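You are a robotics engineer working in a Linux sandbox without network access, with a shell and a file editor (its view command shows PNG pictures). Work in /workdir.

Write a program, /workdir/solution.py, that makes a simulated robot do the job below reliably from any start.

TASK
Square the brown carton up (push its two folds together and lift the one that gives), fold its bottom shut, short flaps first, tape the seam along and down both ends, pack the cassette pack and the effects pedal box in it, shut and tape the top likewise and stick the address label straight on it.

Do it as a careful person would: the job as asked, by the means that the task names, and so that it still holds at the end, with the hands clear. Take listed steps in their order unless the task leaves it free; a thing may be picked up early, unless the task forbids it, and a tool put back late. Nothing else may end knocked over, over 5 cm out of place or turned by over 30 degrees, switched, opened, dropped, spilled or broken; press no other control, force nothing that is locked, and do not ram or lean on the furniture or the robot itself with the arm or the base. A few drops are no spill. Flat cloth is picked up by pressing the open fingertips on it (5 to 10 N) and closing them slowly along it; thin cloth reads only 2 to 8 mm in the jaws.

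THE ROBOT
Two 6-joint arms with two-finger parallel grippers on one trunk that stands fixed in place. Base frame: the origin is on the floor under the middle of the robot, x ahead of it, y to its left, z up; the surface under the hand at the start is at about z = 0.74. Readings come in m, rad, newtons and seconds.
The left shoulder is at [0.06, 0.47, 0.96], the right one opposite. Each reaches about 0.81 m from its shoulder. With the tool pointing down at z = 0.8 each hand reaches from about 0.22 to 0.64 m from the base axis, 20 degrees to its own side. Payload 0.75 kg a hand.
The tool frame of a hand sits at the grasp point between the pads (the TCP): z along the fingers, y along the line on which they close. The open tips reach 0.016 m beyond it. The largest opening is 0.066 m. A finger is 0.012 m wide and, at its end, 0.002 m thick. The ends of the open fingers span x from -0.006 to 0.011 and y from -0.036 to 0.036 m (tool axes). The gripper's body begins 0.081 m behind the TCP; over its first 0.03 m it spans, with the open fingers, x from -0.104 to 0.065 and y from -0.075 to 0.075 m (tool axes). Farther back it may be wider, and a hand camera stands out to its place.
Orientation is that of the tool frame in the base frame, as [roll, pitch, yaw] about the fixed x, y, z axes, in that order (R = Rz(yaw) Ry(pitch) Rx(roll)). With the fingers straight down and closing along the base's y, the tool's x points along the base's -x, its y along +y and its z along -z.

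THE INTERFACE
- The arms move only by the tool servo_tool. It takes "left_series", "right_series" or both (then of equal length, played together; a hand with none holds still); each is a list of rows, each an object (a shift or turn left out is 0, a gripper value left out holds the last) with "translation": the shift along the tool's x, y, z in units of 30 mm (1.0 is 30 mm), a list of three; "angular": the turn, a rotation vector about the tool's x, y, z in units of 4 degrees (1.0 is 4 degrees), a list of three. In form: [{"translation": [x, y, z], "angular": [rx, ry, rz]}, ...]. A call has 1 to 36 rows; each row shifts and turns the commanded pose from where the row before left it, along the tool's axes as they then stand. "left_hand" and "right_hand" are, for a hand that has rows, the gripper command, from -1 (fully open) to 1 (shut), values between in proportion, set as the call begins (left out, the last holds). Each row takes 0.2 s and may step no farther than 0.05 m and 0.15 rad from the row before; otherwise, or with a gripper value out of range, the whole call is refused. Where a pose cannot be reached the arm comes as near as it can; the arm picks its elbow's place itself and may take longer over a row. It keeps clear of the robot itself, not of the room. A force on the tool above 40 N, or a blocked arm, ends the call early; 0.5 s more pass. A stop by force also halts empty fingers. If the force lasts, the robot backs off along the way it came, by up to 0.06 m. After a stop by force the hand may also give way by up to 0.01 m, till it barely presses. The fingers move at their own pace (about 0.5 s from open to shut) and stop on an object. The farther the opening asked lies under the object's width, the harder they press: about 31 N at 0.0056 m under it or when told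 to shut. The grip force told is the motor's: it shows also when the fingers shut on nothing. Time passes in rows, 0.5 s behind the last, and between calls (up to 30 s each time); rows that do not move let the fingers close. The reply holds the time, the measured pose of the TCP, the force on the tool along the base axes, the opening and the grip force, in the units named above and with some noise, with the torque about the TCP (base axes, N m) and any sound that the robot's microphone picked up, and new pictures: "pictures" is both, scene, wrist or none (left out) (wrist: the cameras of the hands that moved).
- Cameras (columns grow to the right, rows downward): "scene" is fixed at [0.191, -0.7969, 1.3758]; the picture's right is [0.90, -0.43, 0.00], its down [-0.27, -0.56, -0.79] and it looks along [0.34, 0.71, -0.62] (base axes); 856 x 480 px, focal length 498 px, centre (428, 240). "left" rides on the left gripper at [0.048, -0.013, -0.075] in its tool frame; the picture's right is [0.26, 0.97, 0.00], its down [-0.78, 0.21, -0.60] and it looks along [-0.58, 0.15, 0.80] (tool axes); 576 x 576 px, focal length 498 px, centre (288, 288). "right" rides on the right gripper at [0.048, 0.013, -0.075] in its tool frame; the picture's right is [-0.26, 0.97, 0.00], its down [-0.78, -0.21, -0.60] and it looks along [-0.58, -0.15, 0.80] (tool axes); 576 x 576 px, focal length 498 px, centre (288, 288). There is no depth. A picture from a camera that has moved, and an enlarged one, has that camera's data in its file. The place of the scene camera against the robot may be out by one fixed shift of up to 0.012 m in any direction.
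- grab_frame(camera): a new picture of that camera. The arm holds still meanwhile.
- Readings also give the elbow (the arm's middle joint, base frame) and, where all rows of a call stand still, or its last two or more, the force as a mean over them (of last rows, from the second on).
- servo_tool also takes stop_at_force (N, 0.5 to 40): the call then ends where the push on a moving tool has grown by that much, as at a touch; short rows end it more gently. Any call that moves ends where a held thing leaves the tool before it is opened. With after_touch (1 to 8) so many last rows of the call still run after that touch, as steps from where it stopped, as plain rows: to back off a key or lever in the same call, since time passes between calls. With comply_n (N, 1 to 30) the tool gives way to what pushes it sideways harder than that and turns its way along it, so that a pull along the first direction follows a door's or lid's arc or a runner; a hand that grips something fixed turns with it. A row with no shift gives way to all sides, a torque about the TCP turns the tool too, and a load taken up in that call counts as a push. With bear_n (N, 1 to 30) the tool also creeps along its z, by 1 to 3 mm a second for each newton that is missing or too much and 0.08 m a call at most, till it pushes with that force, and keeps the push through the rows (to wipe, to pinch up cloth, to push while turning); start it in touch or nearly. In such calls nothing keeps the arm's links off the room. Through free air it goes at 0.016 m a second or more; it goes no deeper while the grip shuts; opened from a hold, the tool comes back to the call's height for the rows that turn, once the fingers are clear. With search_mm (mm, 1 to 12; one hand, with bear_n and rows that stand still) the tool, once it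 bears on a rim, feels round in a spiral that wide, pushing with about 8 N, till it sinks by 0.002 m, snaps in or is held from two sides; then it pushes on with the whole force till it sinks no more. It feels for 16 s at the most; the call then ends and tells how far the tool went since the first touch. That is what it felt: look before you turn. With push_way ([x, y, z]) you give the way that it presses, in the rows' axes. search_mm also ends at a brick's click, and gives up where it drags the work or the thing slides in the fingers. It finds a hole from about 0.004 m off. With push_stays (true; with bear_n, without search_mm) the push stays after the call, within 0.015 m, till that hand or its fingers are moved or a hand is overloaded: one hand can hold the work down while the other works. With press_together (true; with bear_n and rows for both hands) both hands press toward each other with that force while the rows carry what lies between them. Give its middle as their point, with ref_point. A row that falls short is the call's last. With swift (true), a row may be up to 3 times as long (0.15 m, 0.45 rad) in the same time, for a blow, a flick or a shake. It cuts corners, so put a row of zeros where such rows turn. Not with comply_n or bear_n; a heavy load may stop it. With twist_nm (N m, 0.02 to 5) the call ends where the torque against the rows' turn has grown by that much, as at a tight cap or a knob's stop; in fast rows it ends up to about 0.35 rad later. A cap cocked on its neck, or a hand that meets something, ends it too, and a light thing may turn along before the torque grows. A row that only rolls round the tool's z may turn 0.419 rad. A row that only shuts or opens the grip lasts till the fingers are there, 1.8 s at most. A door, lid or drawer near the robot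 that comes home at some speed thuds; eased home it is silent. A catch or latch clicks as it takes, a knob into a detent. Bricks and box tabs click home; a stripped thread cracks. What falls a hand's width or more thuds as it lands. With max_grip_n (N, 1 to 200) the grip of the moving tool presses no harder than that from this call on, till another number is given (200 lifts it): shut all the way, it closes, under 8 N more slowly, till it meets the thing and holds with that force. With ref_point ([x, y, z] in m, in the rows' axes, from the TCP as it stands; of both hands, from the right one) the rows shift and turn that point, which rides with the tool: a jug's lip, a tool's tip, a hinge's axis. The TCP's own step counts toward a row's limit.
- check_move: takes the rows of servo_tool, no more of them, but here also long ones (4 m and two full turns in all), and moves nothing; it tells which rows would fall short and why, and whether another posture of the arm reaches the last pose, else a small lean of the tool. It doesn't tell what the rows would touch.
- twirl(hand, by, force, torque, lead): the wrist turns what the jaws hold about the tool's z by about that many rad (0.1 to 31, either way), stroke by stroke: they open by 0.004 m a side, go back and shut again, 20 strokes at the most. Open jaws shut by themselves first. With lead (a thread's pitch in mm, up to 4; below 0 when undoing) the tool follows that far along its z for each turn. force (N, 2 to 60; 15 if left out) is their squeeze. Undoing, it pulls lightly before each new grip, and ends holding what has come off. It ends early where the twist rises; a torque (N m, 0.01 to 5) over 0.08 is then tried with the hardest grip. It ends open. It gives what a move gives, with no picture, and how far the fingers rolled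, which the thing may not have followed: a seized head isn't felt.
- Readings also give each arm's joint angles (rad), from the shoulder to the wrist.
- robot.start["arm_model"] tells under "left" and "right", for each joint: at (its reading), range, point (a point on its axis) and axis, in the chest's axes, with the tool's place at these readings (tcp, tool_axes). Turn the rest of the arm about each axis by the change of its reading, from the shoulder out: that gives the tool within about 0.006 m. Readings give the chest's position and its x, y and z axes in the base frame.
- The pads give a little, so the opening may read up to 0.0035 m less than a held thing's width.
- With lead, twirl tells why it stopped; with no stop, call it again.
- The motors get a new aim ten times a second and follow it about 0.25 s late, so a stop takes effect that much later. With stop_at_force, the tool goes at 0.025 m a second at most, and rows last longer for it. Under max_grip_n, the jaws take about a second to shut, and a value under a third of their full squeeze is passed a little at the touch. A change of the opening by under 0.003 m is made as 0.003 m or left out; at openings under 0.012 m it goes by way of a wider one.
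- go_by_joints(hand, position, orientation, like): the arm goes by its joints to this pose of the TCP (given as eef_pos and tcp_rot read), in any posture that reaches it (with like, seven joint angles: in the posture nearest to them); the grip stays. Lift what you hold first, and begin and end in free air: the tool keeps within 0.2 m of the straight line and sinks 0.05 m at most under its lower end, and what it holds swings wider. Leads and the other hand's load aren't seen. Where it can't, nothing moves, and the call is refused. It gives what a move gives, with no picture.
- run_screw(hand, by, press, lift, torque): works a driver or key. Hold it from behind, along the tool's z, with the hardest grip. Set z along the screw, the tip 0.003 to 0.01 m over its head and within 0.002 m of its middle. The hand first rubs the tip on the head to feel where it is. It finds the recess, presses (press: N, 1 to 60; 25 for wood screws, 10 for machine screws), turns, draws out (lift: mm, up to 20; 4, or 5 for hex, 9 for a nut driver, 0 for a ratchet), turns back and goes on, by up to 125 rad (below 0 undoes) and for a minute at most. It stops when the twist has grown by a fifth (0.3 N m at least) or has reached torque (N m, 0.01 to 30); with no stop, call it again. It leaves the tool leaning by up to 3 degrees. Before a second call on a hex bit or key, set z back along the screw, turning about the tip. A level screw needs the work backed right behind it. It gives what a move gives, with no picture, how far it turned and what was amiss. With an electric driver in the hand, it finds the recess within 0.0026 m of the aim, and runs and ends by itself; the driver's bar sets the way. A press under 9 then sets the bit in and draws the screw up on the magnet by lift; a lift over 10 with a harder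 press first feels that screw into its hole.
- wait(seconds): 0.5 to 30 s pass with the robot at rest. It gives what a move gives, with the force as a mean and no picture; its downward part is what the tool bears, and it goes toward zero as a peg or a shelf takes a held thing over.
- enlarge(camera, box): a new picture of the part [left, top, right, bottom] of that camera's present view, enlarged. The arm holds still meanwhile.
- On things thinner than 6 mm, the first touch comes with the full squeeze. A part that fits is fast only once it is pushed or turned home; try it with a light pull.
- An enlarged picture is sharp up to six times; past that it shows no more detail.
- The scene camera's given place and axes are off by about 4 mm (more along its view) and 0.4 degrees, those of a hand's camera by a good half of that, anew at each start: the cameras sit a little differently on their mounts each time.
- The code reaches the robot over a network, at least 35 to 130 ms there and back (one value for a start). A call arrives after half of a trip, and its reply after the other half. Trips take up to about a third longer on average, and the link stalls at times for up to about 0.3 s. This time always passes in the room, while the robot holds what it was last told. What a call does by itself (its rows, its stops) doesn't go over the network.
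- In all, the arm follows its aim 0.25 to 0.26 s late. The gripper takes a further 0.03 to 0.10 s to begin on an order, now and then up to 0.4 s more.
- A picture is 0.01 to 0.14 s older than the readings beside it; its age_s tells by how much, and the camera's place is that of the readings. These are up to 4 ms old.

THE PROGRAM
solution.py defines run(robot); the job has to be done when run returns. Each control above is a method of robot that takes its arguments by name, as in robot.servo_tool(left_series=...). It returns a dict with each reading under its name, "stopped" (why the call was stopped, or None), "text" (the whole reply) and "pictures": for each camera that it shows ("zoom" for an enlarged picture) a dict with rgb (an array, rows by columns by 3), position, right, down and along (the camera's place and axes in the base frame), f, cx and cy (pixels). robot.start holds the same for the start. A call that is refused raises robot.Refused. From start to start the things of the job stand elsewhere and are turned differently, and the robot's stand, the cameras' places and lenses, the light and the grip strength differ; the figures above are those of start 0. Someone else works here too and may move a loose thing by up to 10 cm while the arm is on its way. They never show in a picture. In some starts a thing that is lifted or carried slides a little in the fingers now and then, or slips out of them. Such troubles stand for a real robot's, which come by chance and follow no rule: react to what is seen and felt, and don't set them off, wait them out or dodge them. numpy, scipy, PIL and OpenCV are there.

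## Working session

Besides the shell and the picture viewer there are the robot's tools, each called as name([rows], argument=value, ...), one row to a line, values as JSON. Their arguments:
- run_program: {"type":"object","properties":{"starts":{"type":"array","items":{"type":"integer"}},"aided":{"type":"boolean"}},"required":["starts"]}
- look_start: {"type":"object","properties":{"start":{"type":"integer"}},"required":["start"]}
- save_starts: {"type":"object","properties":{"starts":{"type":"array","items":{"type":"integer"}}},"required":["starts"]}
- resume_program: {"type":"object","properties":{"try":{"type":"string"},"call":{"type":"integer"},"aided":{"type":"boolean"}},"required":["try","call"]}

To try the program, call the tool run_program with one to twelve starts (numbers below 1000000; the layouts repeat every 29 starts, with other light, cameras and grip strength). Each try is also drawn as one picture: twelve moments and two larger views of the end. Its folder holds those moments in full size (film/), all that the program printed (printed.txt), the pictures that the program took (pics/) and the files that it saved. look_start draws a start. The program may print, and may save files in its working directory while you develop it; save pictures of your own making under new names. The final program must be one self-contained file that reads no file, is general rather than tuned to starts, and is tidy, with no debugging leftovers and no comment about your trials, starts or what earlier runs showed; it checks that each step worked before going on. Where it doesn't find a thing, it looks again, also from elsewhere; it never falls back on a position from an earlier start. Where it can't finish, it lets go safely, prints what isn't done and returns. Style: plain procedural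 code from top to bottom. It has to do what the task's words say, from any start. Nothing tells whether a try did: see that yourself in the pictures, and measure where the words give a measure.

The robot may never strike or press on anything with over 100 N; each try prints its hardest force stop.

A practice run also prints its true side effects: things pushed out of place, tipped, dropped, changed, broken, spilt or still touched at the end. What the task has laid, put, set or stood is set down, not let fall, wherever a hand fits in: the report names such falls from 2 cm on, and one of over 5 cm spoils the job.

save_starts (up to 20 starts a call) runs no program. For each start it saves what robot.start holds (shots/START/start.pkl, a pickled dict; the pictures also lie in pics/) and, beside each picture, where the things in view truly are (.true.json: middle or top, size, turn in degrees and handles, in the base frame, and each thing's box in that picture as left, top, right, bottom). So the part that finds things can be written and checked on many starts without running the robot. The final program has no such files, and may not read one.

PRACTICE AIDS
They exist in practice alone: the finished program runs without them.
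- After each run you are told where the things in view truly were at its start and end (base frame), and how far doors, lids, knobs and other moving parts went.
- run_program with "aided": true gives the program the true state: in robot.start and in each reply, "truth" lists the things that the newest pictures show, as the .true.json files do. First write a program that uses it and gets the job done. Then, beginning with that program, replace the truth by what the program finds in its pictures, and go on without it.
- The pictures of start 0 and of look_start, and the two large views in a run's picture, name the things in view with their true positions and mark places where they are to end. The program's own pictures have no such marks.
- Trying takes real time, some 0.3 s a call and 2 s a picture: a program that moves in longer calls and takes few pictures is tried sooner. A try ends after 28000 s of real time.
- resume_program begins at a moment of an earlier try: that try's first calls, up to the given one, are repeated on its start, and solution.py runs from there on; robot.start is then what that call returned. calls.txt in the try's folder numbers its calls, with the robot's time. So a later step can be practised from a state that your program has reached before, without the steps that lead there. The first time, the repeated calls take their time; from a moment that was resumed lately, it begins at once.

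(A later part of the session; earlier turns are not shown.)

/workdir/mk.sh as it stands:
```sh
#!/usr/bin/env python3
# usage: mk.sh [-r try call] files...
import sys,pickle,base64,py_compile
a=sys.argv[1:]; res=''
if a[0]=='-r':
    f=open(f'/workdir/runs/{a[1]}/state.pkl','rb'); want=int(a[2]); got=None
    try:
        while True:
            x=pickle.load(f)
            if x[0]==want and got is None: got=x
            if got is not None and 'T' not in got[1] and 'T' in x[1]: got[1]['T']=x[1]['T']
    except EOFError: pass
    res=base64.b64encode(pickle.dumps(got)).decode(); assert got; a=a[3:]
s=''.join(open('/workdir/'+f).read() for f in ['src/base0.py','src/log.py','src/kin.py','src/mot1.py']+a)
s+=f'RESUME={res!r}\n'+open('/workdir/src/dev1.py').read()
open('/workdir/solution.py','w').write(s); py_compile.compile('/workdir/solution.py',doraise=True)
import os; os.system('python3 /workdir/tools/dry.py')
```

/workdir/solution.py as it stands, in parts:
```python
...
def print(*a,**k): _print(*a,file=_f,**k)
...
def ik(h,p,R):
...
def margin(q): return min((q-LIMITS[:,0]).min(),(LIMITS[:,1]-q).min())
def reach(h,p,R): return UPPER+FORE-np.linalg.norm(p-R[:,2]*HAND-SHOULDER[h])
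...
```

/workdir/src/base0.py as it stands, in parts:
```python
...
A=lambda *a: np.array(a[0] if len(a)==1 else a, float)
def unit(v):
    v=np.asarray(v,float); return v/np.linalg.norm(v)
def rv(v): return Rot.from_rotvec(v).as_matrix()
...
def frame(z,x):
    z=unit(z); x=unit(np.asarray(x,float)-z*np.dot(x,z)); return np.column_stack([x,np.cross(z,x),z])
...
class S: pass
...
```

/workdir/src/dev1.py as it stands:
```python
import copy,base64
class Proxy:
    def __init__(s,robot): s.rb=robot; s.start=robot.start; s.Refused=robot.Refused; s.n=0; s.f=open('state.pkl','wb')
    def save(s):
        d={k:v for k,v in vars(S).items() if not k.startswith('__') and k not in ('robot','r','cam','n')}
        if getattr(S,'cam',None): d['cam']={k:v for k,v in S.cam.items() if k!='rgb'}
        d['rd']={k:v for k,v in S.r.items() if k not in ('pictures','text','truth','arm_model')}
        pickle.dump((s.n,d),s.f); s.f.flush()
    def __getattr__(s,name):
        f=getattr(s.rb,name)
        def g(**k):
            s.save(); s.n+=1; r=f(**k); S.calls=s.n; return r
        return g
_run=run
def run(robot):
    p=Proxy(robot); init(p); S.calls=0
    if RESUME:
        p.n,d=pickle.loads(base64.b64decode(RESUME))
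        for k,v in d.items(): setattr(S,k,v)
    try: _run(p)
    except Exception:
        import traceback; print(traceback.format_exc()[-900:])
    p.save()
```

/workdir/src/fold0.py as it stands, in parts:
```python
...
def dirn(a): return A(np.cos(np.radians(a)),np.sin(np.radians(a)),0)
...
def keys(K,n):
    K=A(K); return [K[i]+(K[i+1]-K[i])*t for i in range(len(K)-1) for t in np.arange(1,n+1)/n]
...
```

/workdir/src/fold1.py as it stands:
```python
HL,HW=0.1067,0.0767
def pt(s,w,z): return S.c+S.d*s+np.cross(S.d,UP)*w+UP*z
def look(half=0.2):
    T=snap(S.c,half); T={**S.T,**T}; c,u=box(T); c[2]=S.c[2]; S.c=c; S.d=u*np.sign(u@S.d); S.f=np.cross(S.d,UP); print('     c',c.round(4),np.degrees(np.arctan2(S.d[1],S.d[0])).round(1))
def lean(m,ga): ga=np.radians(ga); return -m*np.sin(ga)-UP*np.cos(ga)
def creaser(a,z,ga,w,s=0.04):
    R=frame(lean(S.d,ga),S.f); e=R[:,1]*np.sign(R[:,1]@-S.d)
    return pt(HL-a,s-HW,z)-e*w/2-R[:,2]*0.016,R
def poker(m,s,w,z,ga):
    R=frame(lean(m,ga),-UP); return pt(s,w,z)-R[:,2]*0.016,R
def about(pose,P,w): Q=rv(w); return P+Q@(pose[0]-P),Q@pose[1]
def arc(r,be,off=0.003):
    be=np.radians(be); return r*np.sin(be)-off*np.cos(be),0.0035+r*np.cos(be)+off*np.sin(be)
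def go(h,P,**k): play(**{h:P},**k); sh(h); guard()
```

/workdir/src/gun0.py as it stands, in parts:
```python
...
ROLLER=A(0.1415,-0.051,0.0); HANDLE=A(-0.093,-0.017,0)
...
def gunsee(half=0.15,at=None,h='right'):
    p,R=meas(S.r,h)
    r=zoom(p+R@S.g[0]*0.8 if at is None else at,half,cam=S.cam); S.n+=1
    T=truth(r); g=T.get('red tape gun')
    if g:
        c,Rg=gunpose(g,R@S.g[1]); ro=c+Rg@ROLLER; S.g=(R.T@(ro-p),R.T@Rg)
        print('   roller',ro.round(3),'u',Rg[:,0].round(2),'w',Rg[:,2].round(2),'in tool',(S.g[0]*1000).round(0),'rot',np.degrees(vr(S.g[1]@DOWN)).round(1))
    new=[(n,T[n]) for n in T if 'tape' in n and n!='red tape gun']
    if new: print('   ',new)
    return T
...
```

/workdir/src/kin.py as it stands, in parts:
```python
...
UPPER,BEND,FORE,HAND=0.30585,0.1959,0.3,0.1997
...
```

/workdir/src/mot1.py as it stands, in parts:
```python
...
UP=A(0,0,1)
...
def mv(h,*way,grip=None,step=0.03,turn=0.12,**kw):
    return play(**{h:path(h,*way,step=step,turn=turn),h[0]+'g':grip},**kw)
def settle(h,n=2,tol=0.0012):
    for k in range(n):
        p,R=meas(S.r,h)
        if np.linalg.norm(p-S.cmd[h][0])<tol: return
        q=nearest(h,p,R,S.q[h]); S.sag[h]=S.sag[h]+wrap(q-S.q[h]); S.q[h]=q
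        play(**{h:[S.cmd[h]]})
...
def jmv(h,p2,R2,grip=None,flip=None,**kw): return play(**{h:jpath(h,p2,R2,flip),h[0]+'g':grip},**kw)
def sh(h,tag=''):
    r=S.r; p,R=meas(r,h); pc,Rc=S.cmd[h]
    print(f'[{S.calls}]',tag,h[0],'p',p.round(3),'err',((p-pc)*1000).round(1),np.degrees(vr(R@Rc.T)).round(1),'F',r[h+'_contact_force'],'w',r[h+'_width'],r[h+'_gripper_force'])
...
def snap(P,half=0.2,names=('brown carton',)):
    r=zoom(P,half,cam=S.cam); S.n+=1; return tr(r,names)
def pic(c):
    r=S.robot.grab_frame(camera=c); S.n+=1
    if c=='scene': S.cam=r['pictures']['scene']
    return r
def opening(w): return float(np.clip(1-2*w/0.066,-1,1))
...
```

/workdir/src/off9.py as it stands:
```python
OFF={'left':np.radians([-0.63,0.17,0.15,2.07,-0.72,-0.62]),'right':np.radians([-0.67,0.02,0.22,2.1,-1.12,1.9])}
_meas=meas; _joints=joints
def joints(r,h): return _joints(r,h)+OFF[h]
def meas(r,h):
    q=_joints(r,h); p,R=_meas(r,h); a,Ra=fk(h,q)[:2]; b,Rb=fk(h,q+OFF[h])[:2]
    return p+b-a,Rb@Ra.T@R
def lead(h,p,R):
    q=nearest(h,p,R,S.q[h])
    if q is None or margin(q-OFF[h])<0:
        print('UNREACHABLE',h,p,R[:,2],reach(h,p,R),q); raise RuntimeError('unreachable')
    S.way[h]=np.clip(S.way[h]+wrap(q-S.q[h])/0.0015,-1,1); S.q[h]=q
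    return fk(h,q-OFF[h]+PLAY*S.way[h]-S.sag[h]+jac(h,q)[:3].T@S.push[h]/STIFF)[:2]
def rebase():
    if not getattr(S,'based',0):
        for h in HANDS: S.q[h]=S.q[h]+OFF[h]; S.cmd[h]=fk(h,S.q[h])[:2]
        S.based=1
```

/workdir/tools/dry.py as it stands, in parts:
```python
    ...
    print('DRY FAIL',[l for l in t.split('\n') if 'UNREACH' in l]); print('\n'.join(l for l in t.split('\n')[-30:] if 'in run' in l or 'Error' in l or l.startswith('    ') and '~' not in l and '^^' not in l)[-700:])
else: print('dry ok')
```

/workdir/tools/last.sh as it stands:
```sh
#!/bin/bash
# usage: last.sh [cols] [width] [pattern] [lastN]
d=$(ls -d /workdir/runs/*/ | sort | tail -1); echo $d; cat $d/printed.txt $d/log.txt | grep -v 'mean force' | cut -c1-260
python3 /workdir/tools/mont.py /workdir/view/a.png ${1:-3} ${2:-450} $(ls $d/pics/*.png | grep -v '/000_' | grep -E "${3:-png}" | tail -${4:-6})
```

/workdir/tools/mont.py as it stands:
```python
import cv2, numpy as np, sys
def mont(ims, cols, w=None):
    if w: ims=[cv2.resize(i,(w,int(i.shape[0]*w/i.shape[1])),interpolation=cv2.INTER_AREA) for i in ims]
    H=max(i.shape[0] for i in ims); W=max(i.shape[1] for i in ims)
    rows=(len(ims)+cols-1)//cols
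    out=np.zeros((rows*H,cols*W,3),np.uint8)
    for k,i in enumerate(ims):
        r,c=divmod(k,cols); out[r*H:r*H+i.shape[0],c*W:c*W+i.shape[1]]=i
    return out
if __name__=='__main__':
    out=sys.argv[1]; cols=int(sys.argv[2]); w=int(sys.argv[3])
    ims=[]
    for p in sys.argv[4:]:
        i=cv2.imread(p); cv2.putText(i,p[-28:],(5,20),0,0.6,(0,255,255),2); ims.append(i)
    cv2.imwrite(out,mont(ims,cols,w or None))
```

resume_program(try="061_start9", call=116, aided=true)

```text
start 9: the program ran to its end; ended at 312 s after 11 calls; force stops 0; side effects: post carton back is still touched; post carton back bottom is still touched; picture: runs/062_start9/film.png
truly, at the start (base frame, m): brown carton middle [0.49, -0.055, 0.742], turned -90.0 degrees; cassette pack middle [0.548, 0.108, 0.775], turned 164.0 degrees; brown carton inside top [0.445, -0.055, 0.818], turned -90.0 degrees; effects pedal box middle [0.387, 0.18, 0.764], turned -94.0 degrees; address label middle [0.62, 0.24, 0.815], turned -90.0 degrees; brown carton back bottom flap middle [0.401, -0.205, 0.751], turned to 0.0 degrees (shut 90.0, open 0.0); brown carton front bottom flap middle [0.401, -0.055, 0.742], turned to 0.0 degrees (shut 90.0, open 0.0); brown carton back wall middle [0.49, -0.205, 0.751], turned to 178.0 degrees (shut 90.0, open 0.0); brown carton left bottom flap middle [0.405, -0.025, 0.748], turned to 0.0 degrees (shut 90.0, open 0.0); brown carton left wall middle [0.49, -0.025, 0.748], turned to 2.0 degrees (shut 90.0, open 0.0); brown carton back top flap middle [0.579, -0.205, 0.751], turned to 0.0 degrees (shut 90.0, open 0.0); brown carton front top flap middle [0.579, -0.055, 0.742], turned to 0.0 degrees (shut 90.0, open 0.0); brown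 carton left top flap middle [0.575, -0.025, 0.748], turned to 0.0 degrees (shut 90.0, open 0.0); label feeder middle [0.646, 0.24, 0.777], turned -90.0 degrees; red tape gun middle [0.529, -0.486, 0.769], turned 10.0 degrees
truly, at the end (base frame, m): brown carton middle [0.526, -0.085, 0.866], turned 130.0 degrees; cassette pack middle [0.551, 0.159, 0.775], turned 172.0 degrees; brown carton inside top [0.467, -0.134, 0.911], turned 130.0 degrees; effects pedal box middle [0.387, 0.18, 0.764], turned -94.0 degrees; address label middle [0.62, 0.24, 0.815], turned -90.0 degrees; brown carton right bottom flap middle [0.408, -0.066, 0.882], turned to 143.8 degrees (shut 90.0, open 0.0); brown carton right wall middle [0.395, -0.048, 0.866], turned to 85.7 degrees (shut 90.0, open 0.0); brown carton back bottom flap middle [0.401, -0.175, 0.955], turned to -1.2 degrees (shut 90.0, open 0.0); brown carton back wall middle [0.401, -0.174, 0.866], turned to 94.3 degrees (shut 90.0, open 0.0); brown carton left bottom flap middle [0.532, -0.212, 0.951], turned to 0.2 degrees (shut 90.0, open 0.0); brown carton right top flap middle [0.395, -0.047, 0.782], turned to -0.0 degrees (shut 90.0, open 0.0); brown carton left wall middle [0.532, -0.212, 0.866], turned to 85.7 degrees (shut 90.0, open 0.0); brown carton back top flap middle [0.4, -0.175, 0.778], turned to -2.3 degrees (shut 90.0, open 0.0); brown carton front bottom flap middle [0.526, -0.085, 0.955], turned to 0.0 degrees (shut 90.0, open 0.0); brown carton left top flap middle [0.531, -0.211, 0.782], turned to 1.3 degrees (shut 90.0, open 0.0); brown carton front top flap middle [0.525, -0.085, 0.778], turned to 1.8 degrees (shut 90.0, open 0.0)
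truly, parts that move: brown carton back bottom flap turns from 90 (shut) to 0 (open) degrees: 0 at the start, -2.2 to 1.2 on the way, -1.2 at the end; brown carton front bottom flap turns from 90 (shut) to 0 (open) degrees: 0 at the start, 0 to 0 on the way, 0 at the end; brown carton back wall turns from 90 (shut) to 0 (open) degrees: 178 at the start, 92.5 to 178 on the way, 94.3 at the end; brown carton left bottom flap turns from 90 (shut) to 0 (open) degrees: 0 at the start, 0 to 0.3 on the way, 0.2 at the end; brown carton left wall turns from 90 (shut) to 0 (open) degrees: 2 at the start, 2 to 87.5 on the way, 85.7 at the end; brown carton back top flap turns from 90 (shut) to 0 (open) degrees: 0 at the start, -3.9 to 0 on the way, -2.3 at the end; brown carton front top flap turns from 90 (shut) to 0 (open) degrees: 0 at the start, 0 to 5.2 on the way, 1.8 at the end; brown carton left top flap turns from 90 (shut) to 0 (open) degrees: 0 at the start, 0 to 1.4 on the way, 1.3 at the end
```

```bash
cd /workdir; tools/last.sh 4 380 png 4
```

```text
/workdir/runs/062_start9/
[120]  l p [ 0.361 -0.074  0.956] err [-1.3 -1.8  2.2] [-0.3  0.2 -0.1] F [-7.8, 13.3, 0.8] w 0.0653 0.0
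   T[121]: brown carton [0.521, -0.08, 0.866] yaw 130.0 tilt 90 | bb=-2 bt=-4 bw=95 fb=0 ft=5 lb=0 lt=1 lw=85 rb=49 rt=-0 rw=85 
[122]  l p [ 0.37  -0.08   0.925] err [ 2.9 -2.7  9.4] [-1.2 -0.4  0. ] F [-2.6, 4.5, 5.8] w 0.066 0.7
   T[123]: brown carton [0.519, -0.076, 0.866] yaw 130.0 tilt 90 | bb=-2 bt=-4 bw=93 fb=0 ft=3 lb=0 lt=1 lw=87 rb=82 rt=-0 rw=87 
[124]  l p [ 0.372 -0.082  0.891] err [ 3.9 -3.5  5.9] [-0.9 -0.5 -0. ] F [1.0, -2.5, 4.5] w 0.066 0.2
   T[125]: brown carton [0.519, -0.076, 0.866] yaw 130.0 tilt 90 | bb=-1 bt=-4 bw=92 fb=0 ft=3 lb=0 lt=1 lw=88 rb=114 rt=-0 rw=88 
[126]  l p [ 0.371 -0.081  0.888] err [1.1 0.  2.1] [ 0.2  0.2 -0.1] F [-11.2, 17.4, 4.7] w 0.0534 4.6
STOPPED stopped in row 1 (left hand): the held thing left the tool; the commanded pose is now the 
[127]  l p [ 0.367 -0.077  0.884] err [0. 0. 0.] [0. 0. 0.] F [-1.2, 2.0, -0.6] w 0.0403 0.1
Traceback (most recent call last):
  File "solution.py", line 317, in run
    try: _run(p)
         ~~~~^^^
  File "solution.py", line 294, in run
    go('left',[creaser(w*0.93-0.002,-0.032,22,w)],lg=opening(w))
    ~~^^^^^^^^^^^^^^^^^^^^^^^^^^^^^^^^^^^^^^^^^^^^^^^^^^^^^^^^^^
  File "solution.py", line 286, in go
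    def go(h,P,**k): play(**{h:P},**k); sh(h); guard()
                                               ~~~~~^^
  File "solution.py", line 260, in guard
    if S.r['stopped'] or np.linalg.norm(meas(S.r,h)[0]-S.cmd[h][0])>lim: raise RuntimeError('lag')
                                                                         ^^^^^^^^^^^^^^^^^^^^^^^^^
RuntimeError: lag
```

View /workdir/view/a.png

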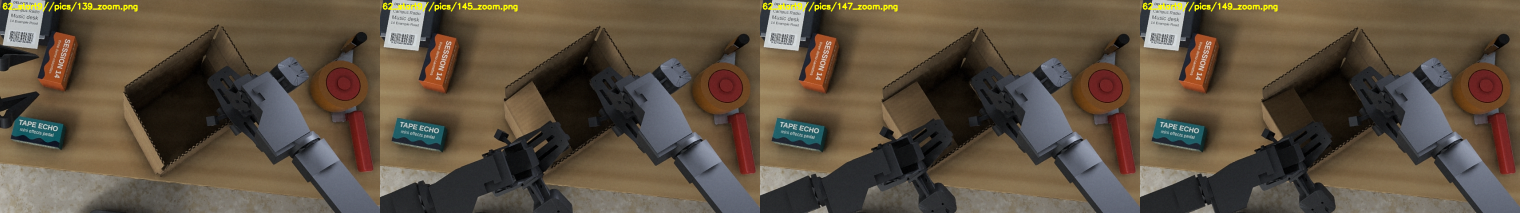

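```bash
cd /workdir; cat >> src/fold1.py <<'E'
def flappinch(m,side,a,r,ga):
    R=frame(lean(m,ga),-UP); return S.c+m*(HL-a)+S.f*side*HW+UP*(0.0035+r)-R[:,2]*0.016,R
def holder(s,w,z,ga=46):
    R=frame(lean(S.d,ga),-UP); return pt(s,w,z)-R@A(0.008,0,0.016),R
E
cat > exp/f12.py <<'E'
def run(robot):
    S.ang=dict(B=0,near=0,far=0); look(); S.r['stopped']=None
    robot.wait(seconds=10)
    go('left',[creaser(*k,0.055) for k in keys([(0.035,-0.034,22),(0.045,-0.03,22),(0.04,0.03,25),(0.0,0.06,35)],3)],lg=opening(0.055)); look()
    mv('left',creaser(-0.05,0.09,45,0.055)); S.ang=dict(B=0,near=0)
    jmv('left',*flappinch(S.d,1,-0.04,0.07,68),grip=opening(0.04)); mv('left',flappinch(S.d,1,-0.01,0.055,68)); settle('left')
    mv('left',flappinch(S.d,1,0.035,0.045,68),step=0.01); mv('left',S.cmd['left'][0],grip=1); sh('left')
    p,R=S.cmd['right']; mv('right',(p+UP*0.01-S.f*0.005,rv(np.cross(UP,S.f)*-0.08)@R),step=0.004); mv('right',S.cmd['right'][0],grip=0); mv('right',S.cmd['right'][0]+UP*0.11)
    mv('left',S.cmd['left'][0]-UP*0.008,step=0.004); look(); S.ang=dict(near=0,far=0)
    f=lambda a,z,w=0.0:poker(-S.d,a-HL,w,z,50)
    jmv('right',*f(-0.05,0.11),grip=1); mv('right',f(-0.02,0.062)); settle('right')
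    go('right',[f(*k) for k in keys([(-0.02,0.062),(0.005,0.062),(0.025,0.057),(0.045,0.038)],4)]); snap(S.c)
    go('right',[f(*k) for k in keys([(0.045,0.038),(0.055,0.01),(0.055,-0.015,)],4)]); look(); S.ang=dict(near=0)
    P0=S.cmd['left']
    for b0,b1 in ((0,30),(30,65)):
        go('left',[about(P0,pt(0,HW,0.0035-0.008),S.d*np.radians(b)*-1*np.sign(np.cross(S.d,UP)@S.f)*np.sign(np.cross(S.d,UP)@S.f)) for b in range(b0+5,b1+1,5)]); snap(S.c)
E
./mk.sh -r 062_start9 127 src/off9.py src/fold0.py src/fold1.py exp/f12.py | cut -c1-200
```

```text
  near p,R=S.cmd['right']; mv('right',(p+UP*0.01-S.f*0.00 | Rf-/near:-2 Rf+tip/wnear:-1 Rf-tip/wnear:-0 Rf+/near:-0 Rcam/near:0
  near p,R=S.cmd['right']; mv('right',(p+UP*0.01-S.f*0.00 | Rcam/near:0
DRY FAIL []
     c [ 0.458 -0.123  0.913] 130.0
     c [ 0.458 -0.123  0.913] 130.0
     c [ 0.458 -0.123  0.913] 130.0
  File "<string>", line 327, in run
  File "<string>", line 301, in run
ValueError: min() iterable argument is empty
```

```bash
cd /workdir; sed -i 's/S.d\*np.radians(b)\*-1\*np.sign(np.cross(S.d,UP)@S.f)\*np.sign(np.cross(S.d,UP)@S.f)/-S.d*np.radians(b)/' exp/f12.py; ./mk.sh -r 062_start9 127 src/off9.py src/fold0.py src/fold1.py exp/f12.py >/dev/null; sed -n 301p solution.py | cut -c1-80; cat > /tmp/q.py <<'E'
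exec(open('/workdir/tools/dev.py').read()); UP=A(0,0,1)
exec(open('src/fold0.py').read()); exec(open('src/fold1.py').read())
for c in ((0.465,-0.133),(0.45,-0.12)):
  S.c=A(*c,0.913); S.d=dirn(130); S.f=np.cross(S.d,UP)
  for w in (0,-0.035):
    for ga in (50,40,30):
      print(c,w,ga,[round(reach('right',*poker(-S.d,a-HL,w,z,ga)),3) for a,z in ((-0.05,0.11),(-0.02,0.062),(0.055,-0.015))],[np.round(margin(q),2) for q in ik('right',*poker(-S.d,0.055-HL,w,-0.015,ga))])
E
python3 /tmp/q.py
```

```text
    jmv('right',*f(-0.05,0.11),grip=1); mv('right',f(-0.02,0.062)); settle('righ
(0.465, -0.133) 0 50 [np.float64(-0.045), np.float64(-0.017), np.float64(0.03)] [np.float64(0.29), np.float64(0.09)]
(0.465, -0.133) 0 40 [np.float64(-0.041), np.float64(-0.012), np.float64(0.035)] [np.float64(0.37), np.float64(0.17)]
(0.465, -0.133) 0 30 [np.float64(-0.035), np.float64(-0.006), np.float64(0.041)] [np.float64(0.43), np.float64(0.24)]
(0.465, -0.133) -0.035 50 [np.float64(-0.017), np.float64(0.013), np.float64(0.062)] [np.float64(0.44), np.float64(0.17)]
(0.465, -0.133) -0.035 40 [np.float64(-0.013), np.float64(0.018), np.float64(0.068)] [np.float64(0.51), np.float64(0.25)]
(0.465, -0.133) -0.035 30 [np.float64(-0.007), np.float64(0.024), np.float64(0.073)] [np.float64(0.57), np.float64(0.34)]
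(0.45, -0.12) 0 50 [np.float64(-0.033), np.float64(-0.005), np.float64(0.04)] [np.float64(0.34), np.float64(0.14)]
(0.45, -0.12) 0 40 [np.float64(-0.029), np.float64(-0.001), np.float64(0.045)] [np.float64(0.41), np.float64(0.22)]
(0.45, -0.12) 0 30 [np.float64(-0.025), np.float64(0.004), np.float64(0.049)] [np.float64(0.47), np.float64(0.29)]
(0.45, -0.12) -0.035 50 [np.float64(-0.004), np.float64(0.025), np.float64(0.072)] [np.float64(0.48), np.float64(0.21)]
(0.45, -0.12) -0.035 40 [np.float64(-0.001), np.float64(0.029), np.float64(0.077)] [np.float64(0.55), np.float64(0.3)]
(0.45, -0.12) -0.035 30 [np.float64(0.004), np.float64(0.034), np.float64(0.082)] [np.float64(0.61), np.float64(0.37)]
```

```bash
cd /workdir; sed -i 's/f=lambda a,z,w=0.0:poker(-S.d,a-HL,w,z,50)/f=lambda a,z,w=-0.015:poker(unit(-S.d-S.f*np.clip((0.045-a)*7,0,0.6)),a-HL,w,z,50)/' exp/f12.py; ./mk.sh -r 062_start9 127 src/off9.py src/fold0.py src/fold1.py exp/f12.py | cut -c1-200
```

```text
  near p,R=S.cmd['right']; mv('right',(p+UP*0.01-S.f*0.00 | Rf-/near:-2 Rf+tip/wnear:-1 Rf-tip/wnear:-0 Rf+/near:-0 Rcam/near:0
  near p,R=S.cmd['right']; mv('right',(p+UP*0.01-S.f*0.00 | Rcam/near:0
  near go('right',[f(*k) for k in keys([(0.045,0.038),(0. | Rbody/near:1 Rf+/wB:2 Rf-/wB:2
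  near go('left',[about(P0,pt(0,HW,0.0035-0.008),-S.d*np. | Lf-tip/wA:1
dry ok
```

resume_program(try="062_start9", call=127, aided=true)

```text
start 9: the program ran to its end; ended at 357 s after 27 calls; force stops 0; side effects: post carton left bottom is still touched; post carton front bottom is still touched; picture: runs/063_start9/film.png
truly, at the start (base frame, m): brown carton middle [0.49, -0.055, 0.742], turned -90.0 degrees; cassette pack middle [0.548, 0.108, 0.775], turned 164.0 degrees; brown carton inside top [0.445, -0.055, 0.818], turned -90.0 degrees; effects pedal box middle [0.387, 0.18, 0.764], turned -94.0 degrees; address label middle [0.62, 0.24, 0.815], turned -90.0 degrees; brown carton back bottom flap middle [0.401, -0.205, 0.751], turned to 0.0 degrees (shut 90.0, open 0.0); brown carton front bottom flap middle [0.401, -0.055, 0.742], turned to 0.0 degrees (shut 90.0, open 0.0); brown carton back wall middle [0.49, -0.205, 0.751], turned to 178.0 degrees (shut 90.0, open 0.0); brown carton left bottom flap middle [0.405, -0.025, 0.748], turned to 0.0 degrees (shut 90.0, open 0.0); brown carton left wall middle [0.49, -0.025, 0.748], turned to 2.0 degrees (shut 90.0, open 0.0); brown carton back top flap middle [0.579, -0.205, 0.751], turned to 0.0 degrees (shut 90.0, open 0.0); brown carton front top flap middle [0.579, -0.055, 0.742], turned to 0.0 degrees (shut 90.0, open 0.0); brown carton left top flap middle [0.575, -0.025, 0.748], turned to 0.0 degrees (shut 90.0, open 0.0); label feeder middle [0.646, 0.24, 0.777], turned -90.0 degrees; red tape gun middle [0.529, -0.486, 0.769], turned 10.0 degrees
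truly, at the end (base frame, m): brown carton middle [0.52, -0.088, 0.866], turned 129.0 degrees; cassette pack middle [0.551, 0.159, 0.775], turned 172.0 degrees; brown carton inside top [0.46, -0.137, 0.911], turned 129.0 degrees; effects pedal box middle [0.387, 0.18, 0.764], turned -94.0 degrees; address label middle [0.62, 0.24, 0.815], turned -90.0 degrees; brown carton left bottom flap middle [0.505, -0.189, 0.898], turned to 112.9 degrees (shut 90.0, open 0.0); brown carton right bottom flap middle [0.414, -0.082, 0.915], turned to 87.0 degrees (shut 90.0, open 0.0); brown carton left wall middle [0.526, -0.218, 0.866], turned to 87.9 degrees (shut 90.0, open 0.0); brown carton right wall middle [0.391, -0.052, 0.866], turned to 87.9 degrees (shut 90.0, open 0.0); brown carton front bottom flap middle [0.493, -0.11, 0.934], turned to 63.8 degrees (shut 90.0, open 0.0); brown carton back bottom flap middle [0.397, -0.182, 0.955], turned to -1.2 degrees (shut 90.0, open 0.0); brown carton back wall middle [0.398, -0.181, 0.866], turned to 92.1 degrees (shut 90.0, open 0.0); brown carton left top flap middle [0.526, -0.217, 0.782], turned to 1.3 degrees (shut 90.0, open 0.0); brown carton back top flap middle [0.398, -0.181, 0.778], turned to -0.1 degrees (shut 90.0, open 0.0); brown carton right top flap middle [0.391, -0.052, 0.782], turned to -0.0 degrees (shut 90.0, open 0.0); brown carton front top flap middle [0.52, -0.088, 0.778], turned to 0.4 degrees (shut 90.0, open 0.0)
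truly, parts that move: brown carton back bottom flap turns from 90 (shut) to 0 (open) degrees: 0 at the start, -2.2 to 1.2 on the way, -1.2 at the end; brown carton front bottom flap turns from 90 (shut) to 0 (open) degrees: 0 at the start, -0.2 to 63.8 on the way, 63.8 at the end; brown carton back wall turns from 90 (shut) to 0 (open) degrees: 178 at the start, 92 to 178 on the way, 92.1 at the end; brown carton left bottom flap turns from 90 (shut) to 0 (open) degrees: 0 at the start, 0 to 112.9 on the way, 112.9 at the end; brown carton left wall turns from 90 (shut) to 0 (open) degrees: 2 at the start, 2 to 88 on the way, 87.9 at the end; brown carton back top flap turns from 90 (shut) to 0 (open) degrees: 0 at the start, -3.9 to 0.1 on the way, -0.1 at the end; brown carton front top flap turns from 90 (shut) to 0 (open) degrees: 0 at the start, 0 to 5.2 on the way, 0.4 at the end; brown carton left top flap turns from 90 (shut) to 0 (open) degrees: 0 at the start, 0 to 1.4 on the way, 1.3 at the end
```

```bash
cd /workdir; tools/last.sh 3 480 png 6
```

```text
/workdir/runs/063_start9/
   T[128]: brown carton [0.526, -0.085, 0.866] yaw 130.0 tilt 90 | bb=-1 bt=-2 bw=94 fb=0 ft=2 lb=0 lt=1 lw=86 rb=144 rt=-0 rw=86 
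     c [ 0.4635 -0.1295  0.913 ] 130.0
[130]  l p [ 0.346 -0.047  0.969] err [-0.8 -0.1 -1. ] [ 0.3  0.1 -0. ] F [3.8, -8.4, -0.4] w 0.0553 0.2
   T[131]: brown carton [0.526, -0.084, 0.866] yaw 130.0 tilt 90 | bb=-1 bt=-1 bw=94 fb=0 ft=2 lb=0 lt=1 lw=86 rb=141 rt=-0 rw=86 
     c [ 0.464  -0.1295  0.913 ] 130.0
[138]  l p [ 0.468 -0.013  0.968] err [0.5 0.5 0.7] [ 0.5 -0.1 -0.1] F [-4.1, 7.6, 0.4] w 0.0024 33.1
   T[143]: brown carton [0.523, -0.091, 0.868] yaw 129.0 tilt 90 | bb=-1 bt=-0 bw=93 fb=0 ft=0 lb=0 lt=1 lw=87 rb=101 rt=-0 rw=87 
     c [ 0.4615 -0.137   0.913 ] 129.0
[147]  r p [ 0.498 -0.209  0.964] err [ 1.5 -4.7  3. ] [-0.4 -0.9 -0.9] F [-5.7, -3.4, 3.3] w 0.0 26.1
   T[148]: brown carton [0.521, -0.092, 0.867] yaw 128.0 tilt 90 | bb=-1 bt=-0 bw=93 fb=0 ft=0 lb=46 lt=1 lw=87 rb=84 rt=-0 rw=87 
[149]  r p [ 0.487 -0.194  0.912] err [-3.1  2.6  3.3] [-0.3 -0.5  0.3] F [0.7, 2.4, 4.7] w 0.0 25.9
   T[150]: brown carton [0.522, -0.09, 0.866] yaw 129.0 tilt 90 | bb=-1 bt=0 bw=93 fb=0 ft=0 lb=111 lt=1 lw=87 rb=84 rt=-0 rw=87 
     c [ 0.46   -0.1355  0.913 ] 129.0
[151]  l p [ 0.445 -0.031  0.962] err [-1.3 -0.4  6.6] [-0.6  0.3  0.3] F [-1.7, 4.4, 3.8] w 0.0026 33.0
   T[152]: brown carton [0.52, -0.088, 0.866] yaw 129.0 tilt 90 | bb=-1 bt=-0 bw=92 fb=28 ft=0 lb=112 lt=1 lw=88 rb=84 rt=-0 rw=88 
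[153]  l p [ 0.428 -0.045  0.939] err [-1.3  0.2  4.3] [0.3 0.3 0.4] F [-1.5, 3.7, 3.2] w 0.0024 32.7
   T[154]: brown carton [0.52, -0.088, 0.866] yaw 129.0 tilt 90 | bb=-1 bt=-0 bw=92 fb=64 ft=0 lb=113 lt=1 lw=88 rb=87 rt=-0 rw=88 
```

View /workdir/view/a.png

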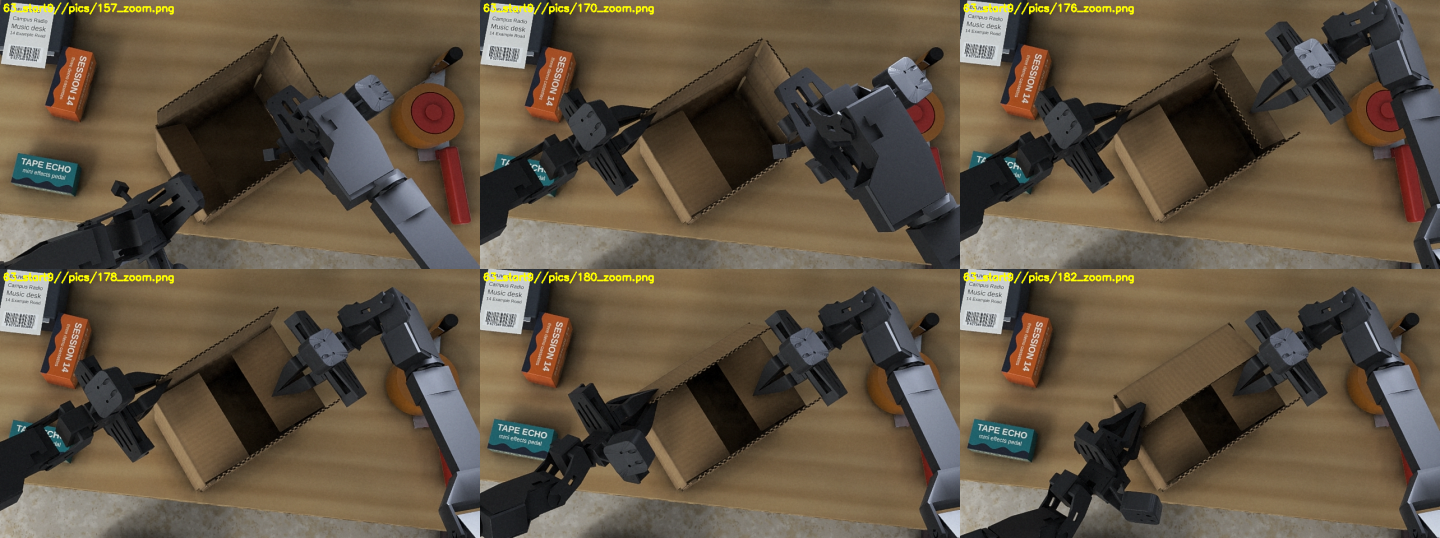

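```bash
cd /workdir; cat > tools/tplan2.py <<'E'
exec(open('/workdir/tools/dev.py').read()); UP=A(0,0,1)
def gin(psi,sg,ug=-0.055):
    psi=np.radians(psi); u=A(sg*np.cos(psi),0,np.sin(psi)); v=A(0,-sg,0); Rg=np.column_stack([u,v,np.cross(u,v)])
    return Rg@A(0.1415-ug,-0.034,0.005),Rg
def gpose(g,ro,d,el):
    el=np.radians(el); u=-(d*np.cos(el)+UP*np.sin(el)); w=np.cross(-d,UP); Rg=np.column_stack([u,np.cross(w,u),w])
    R=Rg@g[1].T; return A(ro)-R@g[0],R
for psi,sg in ((37,-1),(56,1),(37,1)):
  for H in (0.918,0.843):
    g=gin(psi,sg); c=A(0.45,-0.13,H); d=A(np.cos(2.286),np.sin(2.286),0); print(psi,sg,H)
    for s,z,el in ((-0.135,-0.055,88),(-0.12,0.012,85),(-0.03,0.012,70),(0.11,0.012,45),(0.12,-0.055,35),(0.13,-0.055,60)):
        p,R=gpose(g,c+UP*z+d*s,d,el); q=ik('right',p,R)
        print('   ',s,z,el,'wrist',(p-R[:,2]*HAND).round(2),round(reach('right',p,R),3),q and np.degrees(q[0]).round())
E
python3 tools/tplan2.py
```

```text
37 -1 0.918
    -0.135 -0.055 88 wrist [ 0.44 -0.35  1.18] 0.153 [ 18.   8.  94.  35.  31. 133.]
    -0.12 0.012 85 wrist [ 0.42 -0.33  1.25] 0.126 [ 22.   5.  86.  20.  38. 149.]
    -0.03 0.012 70 wrist [ 0.3  -0.2   1.24] 0.146 [  48.    1.   92.  -31.   37. -166.]
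    0.11 0.012 45 wrist [0.13 0.   1.18] 0.081 [  82.   25.   71.  -65.   68. -145.]
    0.12 -0.055 35 wrist [0.1  0.04 1.07] 0.082 [  86.   37.   71.  -74.   72. -138.]
    0.13 -0.055 60 wrist [ 0.16 -0.04  1.15] 0.119 [  77.   19.   84.  -61.   54. -132.]
37 -1 0.843
    -0.135 -0.055 88 wrist [ 0.44 -0.35  1.11] 0.184 [ 18.  13. 103.  55.  21. 111.]
    -0.12 0.012 85 wrist [ 0.42 -0.33  1.17] 0.167 [ 22.   7.  98.  29.  26. 138.]
    -0.03 0.012 70 wrist [ 0.3  -0.2   1.16] 0.187 [  48.    4.  104.  -45.   26. -150.]
    0.11 0.012 45 wrist [0.13 0.   1.1 ] 0.107 [  82.   28.   80.  -70.   63. -133.]
    0.12 -0.055 35 wrist [0.1  0.04 1.  ] 0.093 [  86.   43.   75.  -78.   69. -127.]
    0.13 -0.055 60 wrist [ 0.16 -0.04  1.08] 0.144 [  77.   24.   92.  -70.   49. -117.]
56 1 0.918
    -0.135 -0.055 88 wrist [ 0.47 -0.32  1.23] 0.092 [ 20.  16.  75.  12.  57. -25.]
    -0.12 0.012 85 wrist [ 0.45 -0.29  1.29] 0.063 [ 25.  15.  64.   6.  67. -19.]
    -0.03 0.012 70 wrist [ 0.33 -0.15  1.28] 0.08 [ 50.  11.  71. -23.  66.   6.]
    0.11 0.012 45 wrist [0.15 0.06 1.21] 0.015 [ 81.  41.  37. -54.  94.  17.]
    0.12 -0.055 35 wrist [0.11 0.1  1.1 ] 0.017 [ 85.  52.  39. -62.  94.  24.]
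    0.13 -0.055 60 wrist [0.18 0.01 1.19] 0.055 [ 76.  29.  61. -42.  77.  30.]
56 1 0.843
    -0.135 -0.055 88 wrist [ 0.47 -0.32  1.15] 0.127 [ 20.  18.  87.  14.  43. -29.]
    -0.12 0.012 85 wrist [ 0.45 -0.29  1.22] 0.106 [ 25.  14.  80.   6.  53. -20.]
    -0.03 0.012 70 wrist [ 0.33 -0.15  1.21] 0.123 [ 50.  11.  85. -27.  53.  13.]
    0.11 0.012 45 wrist [0.15 0.06 1.14] 0.043 [ 81.  39.  55. -54.  85.  30.]
    0.12 -0.055 35 wrist [0.11 0.1  1.02] 0.03 [ 85.  54.  48. -61.  88.  34.]
    0.13 -0.055 60 wrist [0.18 0.01 1.12] 0.083 [ 76.  31.  72. -45.  68.  40.]
37 1 0.918
    -0.135 -0.055 88 wrist [ 0.44 -0.35  1.18] 0.153 [ 18.   8.  94.  35.  31. -47.]
    -0.12 0.012 85 wrist [ 0.42 -0.33  1.25] 0.126 [ 22.   5.  86.  20.  38. -31.]
    -0.03 0.012 70 wrist [ 0.3  -0.2   1.24] 0.146 [ 48.   1.  92. -31.  37.  14.]
    0.11 0.012 45 wrist [0.13 0.   1.18] 0.081 [ 82.  25.  71. -65.  68.  35.]
    0.12 -0.055 35 wrist [0.1  0.04 1.07] 0.082 [ 86.  37.  71. -74.  72.  42.]
    0.13 -0.055 60 wrist [ 0.16 -0.04  1.15] 0.119 [ 77.  19.  84. -61.  54.  48.]
37 1 0.843
    -0.135 -0.055 88 wrist [ 0.44 -0.35  1.11] 0.184 [ 18.  13. 103.  55.  21. -69.]
    -0.12 0.012 85 wrist [ 0.42 -0.33  1.17] 0.167 [ 22.   7.  98.  29.  26. -42.]
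    -0.03 0.012 70 wrist [ 0.3  -0.2   1.16] 0.187 [ 48.   4. 104. -45.  26.  30.]
    0.11 0.012 45 wrist [0.13 0.   1.1 ] 0.107 [ 82.  28.  80. -70.  63.  47.]
    0.12 -0.055 35 wrist [0.1  0.04 1.  ] 0.093 [ 86.  43.  75. -78.  69.  53.]
    0.13 -0.055 60 wrist [ 0.16 -0.04  1.08] 0.144 [ 77.  24.  92. -70.  49.  63.]
```

```bash
cd /workdir; cat > exp/f13.py <<'E'
def run(robot):
    look(); S.ang=dict(near=0)
    f=lambda a,z,w=-0.015:poker(unit(-S.d-S.f*np.clip((0.045-a)*7,0,0.6)),a-HL,w,z,50)
    go('right',[f(*k) for k in keys([(0.055,-0.015),(0.05,0.005),(0.03,0.02),(-0.005,0.04)],3)]); snap(S.c)
    def g(b,r=0.06): x,z=arc(r,b); return poker(-S.f,-0.055,x-HW,z,45)
    mv('right',poker(-S.f,-HL-0.02,-HW-0.02,0.075,45),g(-22)); settle('right'); S.ang=dict(A=90)
    go('right',[g(b) for b in range(-15,50,5)]); snap(S.c)
    go('right',[g(b) for b in range(50,101,5)]); look()
    P0=S.cmd['left']
    go('left',[about(P0,pt(0,HW,0.0035-0.008),S.d*np.radians(b)) for b in range(5,26,5)])
    p,R=S.cmd['left']; mv('left',p+UP*0.004,grip=opening(0.018)); mv('left',p-R[:,2]*0.07,step=0.012); look()
    def k(b,r=0.055): x,z=arc(r,b,0.002); return holder(0.06,HW-x-0.022,z)
    mv('left',holder(0.13,0.045,0.09),k(10),grip=opening(0.044)); settle('left')
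    go('left',[k(b) for b in range(15,91,5)]+[holder(0.06,0,-0.004),holder(0.06,0,-0.012)]); look()
    mv('right',S.cmd['right'][0]+UP*0.1); look()
    u=dirn(10); v=np.cross(UP,u); gc=A(0.529,-0.486,0.769)
    R=frame(lean(-u,40),u); p=gc-u*0.043-v*0.017; p[2]=0.765; S.ang=None
    jmv('right',p+UP*0.12,R,grip=opening(0.05)); print(np.degrees(S.q['right']).round())
    mv('right',p+UP*0.04,step=0.015); settle('right'); mv('right',p,step=0.01); settle('right'); mv('right',p,p,p,grip=1); sh('right'); print(np.degrees(S.q['right']).round())
    Rg=np.column_stack([u,v,UP]); S.g=(R.T@(gc+Rg@ROLLER-p),R.T@Rg); gunsee(0.2)
    mv('right',p+UP*0.1,p+UP*0.2,step=0.01); sh('right'); gunsee(0.2); print(np.degrees(S.q['right']).round())
    S.armed=1; S.ang=dict(A=90)
    jmv('right',*gpose(pt(-0.2,0,0.05),S.d,85)); gunsee(0.2); print(np.degrees(S.q['right']).round()); pic('right'); pic('left')
E
sed -i 's/np.degrees(vr(S.g\[1\]@DOWN)).round(1))/"psi",np.degrees(np.arctan2(S.g[1][2,0],abs(S.g[1][0,0]))).round(1),"yaw",np.degrees(S.g[1][1,0]).round(1),"roll",np.degrees(S.g[1][1,2]).round(1))/' src/gun0.py
./mk.sh -r 063_start9 154 src/off9.py src/fold0.py src/fold1.py src/gun0.py exp/f13.py | cut -c1-200
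```

```text
  near go('right',[f(*k) for k in keys([(0.055,-0.015),(0 | Rbody/near:3
DRY FAIL ['UNREACHABLE left [ 0.4084 -0.0005  1.0199] [ 0.4527 -0.559  -0.6947] 0.12127944142015684 [-0.9475  0.316   1.4836 -3.0615 -0.5414  3.033 ]']
     c [ 0.459  -0.1345  0.913 ] 129.0
     c [ 0.459  -0.1345  0.913 ] 129.0
     c [ 0.459  -0.1345  0.913 ] 129.0
  File "<string>", line 365, in run
  File "<string>", line 334, in run
    return _play(left,right,lg,rg,**kw)
RuntimeError: unreachable
```

```bash
cd /workdir; sed -i "s/    mv('left',holder(0.13,0.045,0.09),k(10),grip=opening(0.044)); settle('left')/    print(np.degrees(S.q['left']).round()); jmv('left',*holder(0.13,0.045,0.09),grip=opening(0.044)); print(np.degrees(S.q['left']).round()); mv('left',k(10)); settle('left')/" exp/f13.py;  sed -i "s/^else: print('dry ok')/else: print('dry ok'); print(' '.join(l for l in t.split('\\\\n') if l.startswith('[') and l.endswith('.]')))/" tools/dry.py; ./mk.sh -r 063_start9 154 src/off9.py src/fold0.py src/fold1.py src/gun0.py exp/f13.py | cut -c1-300
```

```text
  near go('right',[f(*k) for k in keys([(0.055,-0.015),(0 | Rbody/near:3
dry ok
[-64.  21. 109. -54. -35.  82.] [-54.  18.  85.   5.  31.  -6.] [-12.   7. 128.  63.  15. 101.] [-12.  28. 129. 138.  21.  23.] [-12.  -2. 121.  32.  27. 134.] [ 11.  13.  70.  23.  52. -37.]
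```

resume_program(try="063_start9", call=154, aided=true)

```text
start 9: the program ran to its end; ended at 406 s after 32 calls; force stops 0; side effects: post carton front bottom is still touched; post gun is still touched; picture: runs/064_start9/film.png
truly, at the start (base frame, m): brown carton middle [0.49, -0.055, 0.742], turned -90.0 degrees; cassette pack middle [0.548, 0.108, 0.775], turned 164.0 degrees; brown carton inside top [0.445, -0.055, 0.818], turned -90.0 degrees; effects pedal box middle [0.387, 0.18, 0.764], turned -94.0 degrees; address label middle [0.62, 0.24, 0.815], turned -90.0 degrees; brown carton back bottom flap middle [0.401, -0.205, 0.751], turned to 0.0 degrees (shut 90.0, open 0.0); brown carton front bottom flap middle [0.401, -0.055, 0.742], turned to 0.0 degrees (shut 90.0, open 0.0); brown carton back wall middle [0.49, -0.205, 0.751], turned to 178.0 degrees (shut 90.0, open 0.0); brown carton left bottom flap middle [0.405, -0.025, 0.748], turned to 0.0 degrees (shut 90.0, open 0.0); brown carton left wall middle [0.49, -0.025, 0.748], turned to 2.0 degrees (shut 90.0, open 0.0); brown carton back top flap middle [0.579, -0.205, 0.751], turned to 0.0 degrees (shut 90.0, open 0.0); brown carton front top flap middle [0.579, -0.055, 0.742], turned to 0.0 degrees (shut 90.0, open 0.0); brown carton left top flap middle [0.575, -0.025, 0.748], turned to 0.0 degrees (shut 90.0, open 0.0); label feeder middle [0.646, 0.24, 0.777], turned -90.0 degrees; red tape gun middle [0.529, -0.486, 0.769], turned 10.0 degrees
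truly, at the end (base frame, m): brown carton middle [0.538, -0.042, 0.866], turned 155.0 degrees; cassette pack middle [0.551, 0.159, 0.775], turned 172.0 degrees; brown carton inside top [0.505, -0.112, 0.911], turned 155.0 degrees; effects pedal box middle [0.387, 0.18, 0.764], turned -94.0 degrees; address label middle [0.62, 0.24, 0.815], turned -90.0 degrees; brown carton right bottom flap middle [0.442, -0.082, 0.913], turned to 90.0 degrees (shut 90.0, open 0.0); red tape gun middle [0.526, -0.488, 0.958], turned 11.0 degrees; brown carton right wall middle [0.407, -0.065, 0.866], turned to 89.0 degrees (shut 90.0, open 0.0); brown carton front bottom flap middle [0.521, -0.077, 0.917], turned to 90.3 degrees (shut 90.0, open 0.0); brown carton back bottom flap middle [0.47, -0.179, 0.955], turned to 1.3 degrees (shut 90.0, open 0.0); brown carton back wall middle [0.47, -0.18, 0.866], turned to 91.0 degrees (shut 90.0, open 0.0); brown carton left bottom flap middle [0.566, -0.14, 0.913], turned to 90.0 degrees (shut 90.0, open 0.0); brown carton right top flap middle [0.407, -0.065, 0.782], turned to -0.0 degrees (shut 90.0, open 0.0); brown carton left wall middle [0.6, -0.157, 0.866], turned to 89.0 degrees (shut 90.0, open 0.0); brown carton back top flap middle [0.47, -0.18, 0.778], turned to -0.3 degrees (shut 90.0, open 0.0); brown carton left top flap middle [0.599, -0.157, 0.782], turned to 1.3 degrees (shut 90.0, open 0.0)
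truly, parts that move: brown carton back bottom flap turns from 90 (shut) to 0 (open) degrees: 0 at the start, -1.2 to 8.1 on the way, 1.3 at the end; brown carton front bottom flap turns from 90 (shut) to 0 (open) degrees: 0 at the start, -0.2 to 90.3 on the way, 90.3 at the end; brown carton back wall turns from 90 (shut) to 0 (open) degrees: 178 at the start, 91 to 178 on the way, 91 at the end; brown carton left bottom flap turns from 90 (shut) to 0 (open) degrees: 0 at the start, 0 to 112.9 on the way, 90 at the end; brown carton left wall turns from 90 (shut) to 0 (open) degrees: 2 at the start, 2 to 89 on the way, 89 at the end; brown carton back top flap turns from 90 (shut) to 0 (open) degrees: 0 at the start, -2.5 to 0.1 on the way, -0.3 at the end; brown carton front top flap turns from 90 (shut) to 0 (open) degrees: 0 at the start, 0 to 1.8 on the way, 0.7 at the end; brown carton left top flap turns from 90 (shut) to 0 (open) degrees: 0 at the start, 0 to 1.3 on the way, 1.3 at the end
```

```bash
cd /workdir; tools/last.sh 4 400 png 12
```

```text
/workdir/runs/064_start9/
   T[155]: brown carton [0.52, -0.088, 0.866] yaw 129.0 tilt 90 | bb=-1 bt=-0 bw=92 fb=64 ft=0 lb=113 lt=1 lw=88 rb=87 rt=-0 rw=88 
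     c [ 0.459  -0.1345  0.913 ] 129.0
[156]  r p [ 0.52  -0.242  0.961] err [-2.2  0.1 -2.7] [-0.   0.4  0.3] F [9.1, 1.3, -0.8] w 0.0 25.4
   T[157]: brown carton [0.52, -0.088, 0.866] yaw 129.0 tilt 90 | bb=-1 bt=-0 bw=92 fb=64 ft=0 lb=89 lt=1 lw=88 rb=87 rt=-0 rw=88 
[161]  r p [ 0.456 -0.209  0.973] err [-0.3 -2.1  0.9] [-0.3  0.4 -0.2] F [-6.6, -6.7, 0.2] w 0.0 26.1
   T[162]: brown carton [0.534, -0.067, 0.866] yaw 139.0 tilt 90 | bb=8 bt=-0 bw=92 fb=65 ft=2 lb=89 lt=1 lw=88 rb=87 rt=-0 rw=88 
[163]  r p [ 0.474 -0.196  0.925] err [ 2.4 -0.5  4.9] [ 0.3 -0.  -0.3] F [-4.7, -5.6, 7.2] w 0.0 26.0
   T[164]: brown carton [0.541, -0.044, 0.867] yaw 151.0 tilt 90 | bb=2 bt=-1 bw=93 fb=66 ft=2 lb=89 lt=1 lw=87 rb=87 rt=-0 rw=87 
     c [ 0.501 -0.11   0.913] 151.0
[165]  l p [ 0.444 -0.024  0.953] err [ 7.4  7.1 -2.2] [0.8 0.3 1.8] F [4.2, -4.6, 0.7] w 0.0032 32.6
   T[168]: brown carton [0.538, -0.04, 0.866] yaw 151.0 tilt 90 | bb=1 bt=-1 bw=91 fb=37 ft=1 lb=87 lt=1 lw=89 rb=84 rt=-0 rw=89 
     c [ 0.5   -0.107  0.913] 151.0
[-66.  25. 112. -45. -49.  70.]
[ -62.   21.   81. -145.  -43.  129.]
[173]  l p [ 0.445 -0.077  0.936] err [ 2.6 -2.5 17.8] [-0.8 -1.8 -0.9] F [1.3, -3.4, 8.9] w 0.0444 0.1
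   T[174]: brown carton [0.538, -0.042, 0.866] yaw 155.0 tilt 90 | bb=1 bt=-0 bw=91 fb=90 ft=1 lb=90 lt=1 lw=89 rb=90 rt=-0 rw=89 
     c [ 0.504 -0.111  0.913] 155.0
   T[176]: brown carton [0.538, -0.042, 0.866] yaw 155.0 tilt 90 | bb=1 bt=-0 bw=91 fb=90 ft=1 lb=90 lt=1 lw=89 rb=90 rt=-0 rw=89 
     c [ 0.504 -0.111  0.913] 155.0
[-12.   7. 128.  63.  15. 101.]
[183]  r p [ 0.491 -0.51   0.766] err [ 1.3 -0.1  0.5] [ 0.  -0.4  0.5] F [-0.5, -0.6, 0.7] w 0.0218 32.7
[-12.  28. 129. 138.  21.  23.]
   roller [ 0.677 -0.511  0.769] u [0.98 0.18 0.  ] w [-0.  0.  1.] in tool [142.  34. 116.] rot psi 40.4 yaw 0.2 roll 0.0
[185]  r p [ 0.486 -0.513  0.96 ] err [-3.4 -2.5 -4.6] [ 0.8 -1.2  1.1] F [0.3, 0.9, -8.6] w 0.0218 32.6
   roller [ 0.672 -0.511  0.93 ] u [ 0.96  0.19 -0.19] w [0.19 0.04 0.98] in tool [118.  35. 143.] rot psi 52.3 yaw 0.0 roll -0.9
[-12.  -2. 121.  32.  27. 134.]
Traceback (most recent call last):
  File "solution.py", line 365, in run
    try: _run(p)
         ~~~~^^^
  File "solution.py", line 344, in run
    jmv('right',*gpose(pt(-0.2,0,0.05),S.d,85)); gunsee(0.2); print(np.degrees(S.q['right']).round()); pic('right'); pic('left')
    ~~~^^^^^^^^^^^^^^^^^^^^^^^^^^^^^^^^^^^^^^^^
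  File "solution.py", line 162, in jmv
    def jmv(h,p2,R2,grip=None,flip=None,**kw): return play(**{h:jpath(h,p2,R2,flip),h[0]+'g':grip},**kw)
                                                                ~~~~~^^^^^^^^^^^^^^
  File "solution.py", line 156, in jpath
    q2=min(s,key=lambda s:np.abs(s-q).sum()) if flip is None else ik(h,A(p2),R2)[flip]
       ~~~^^^^^^^^^^^^^^^^^^^^^^^^^^^^^^^^^^
ValueError: min() iterable argument is empty
```

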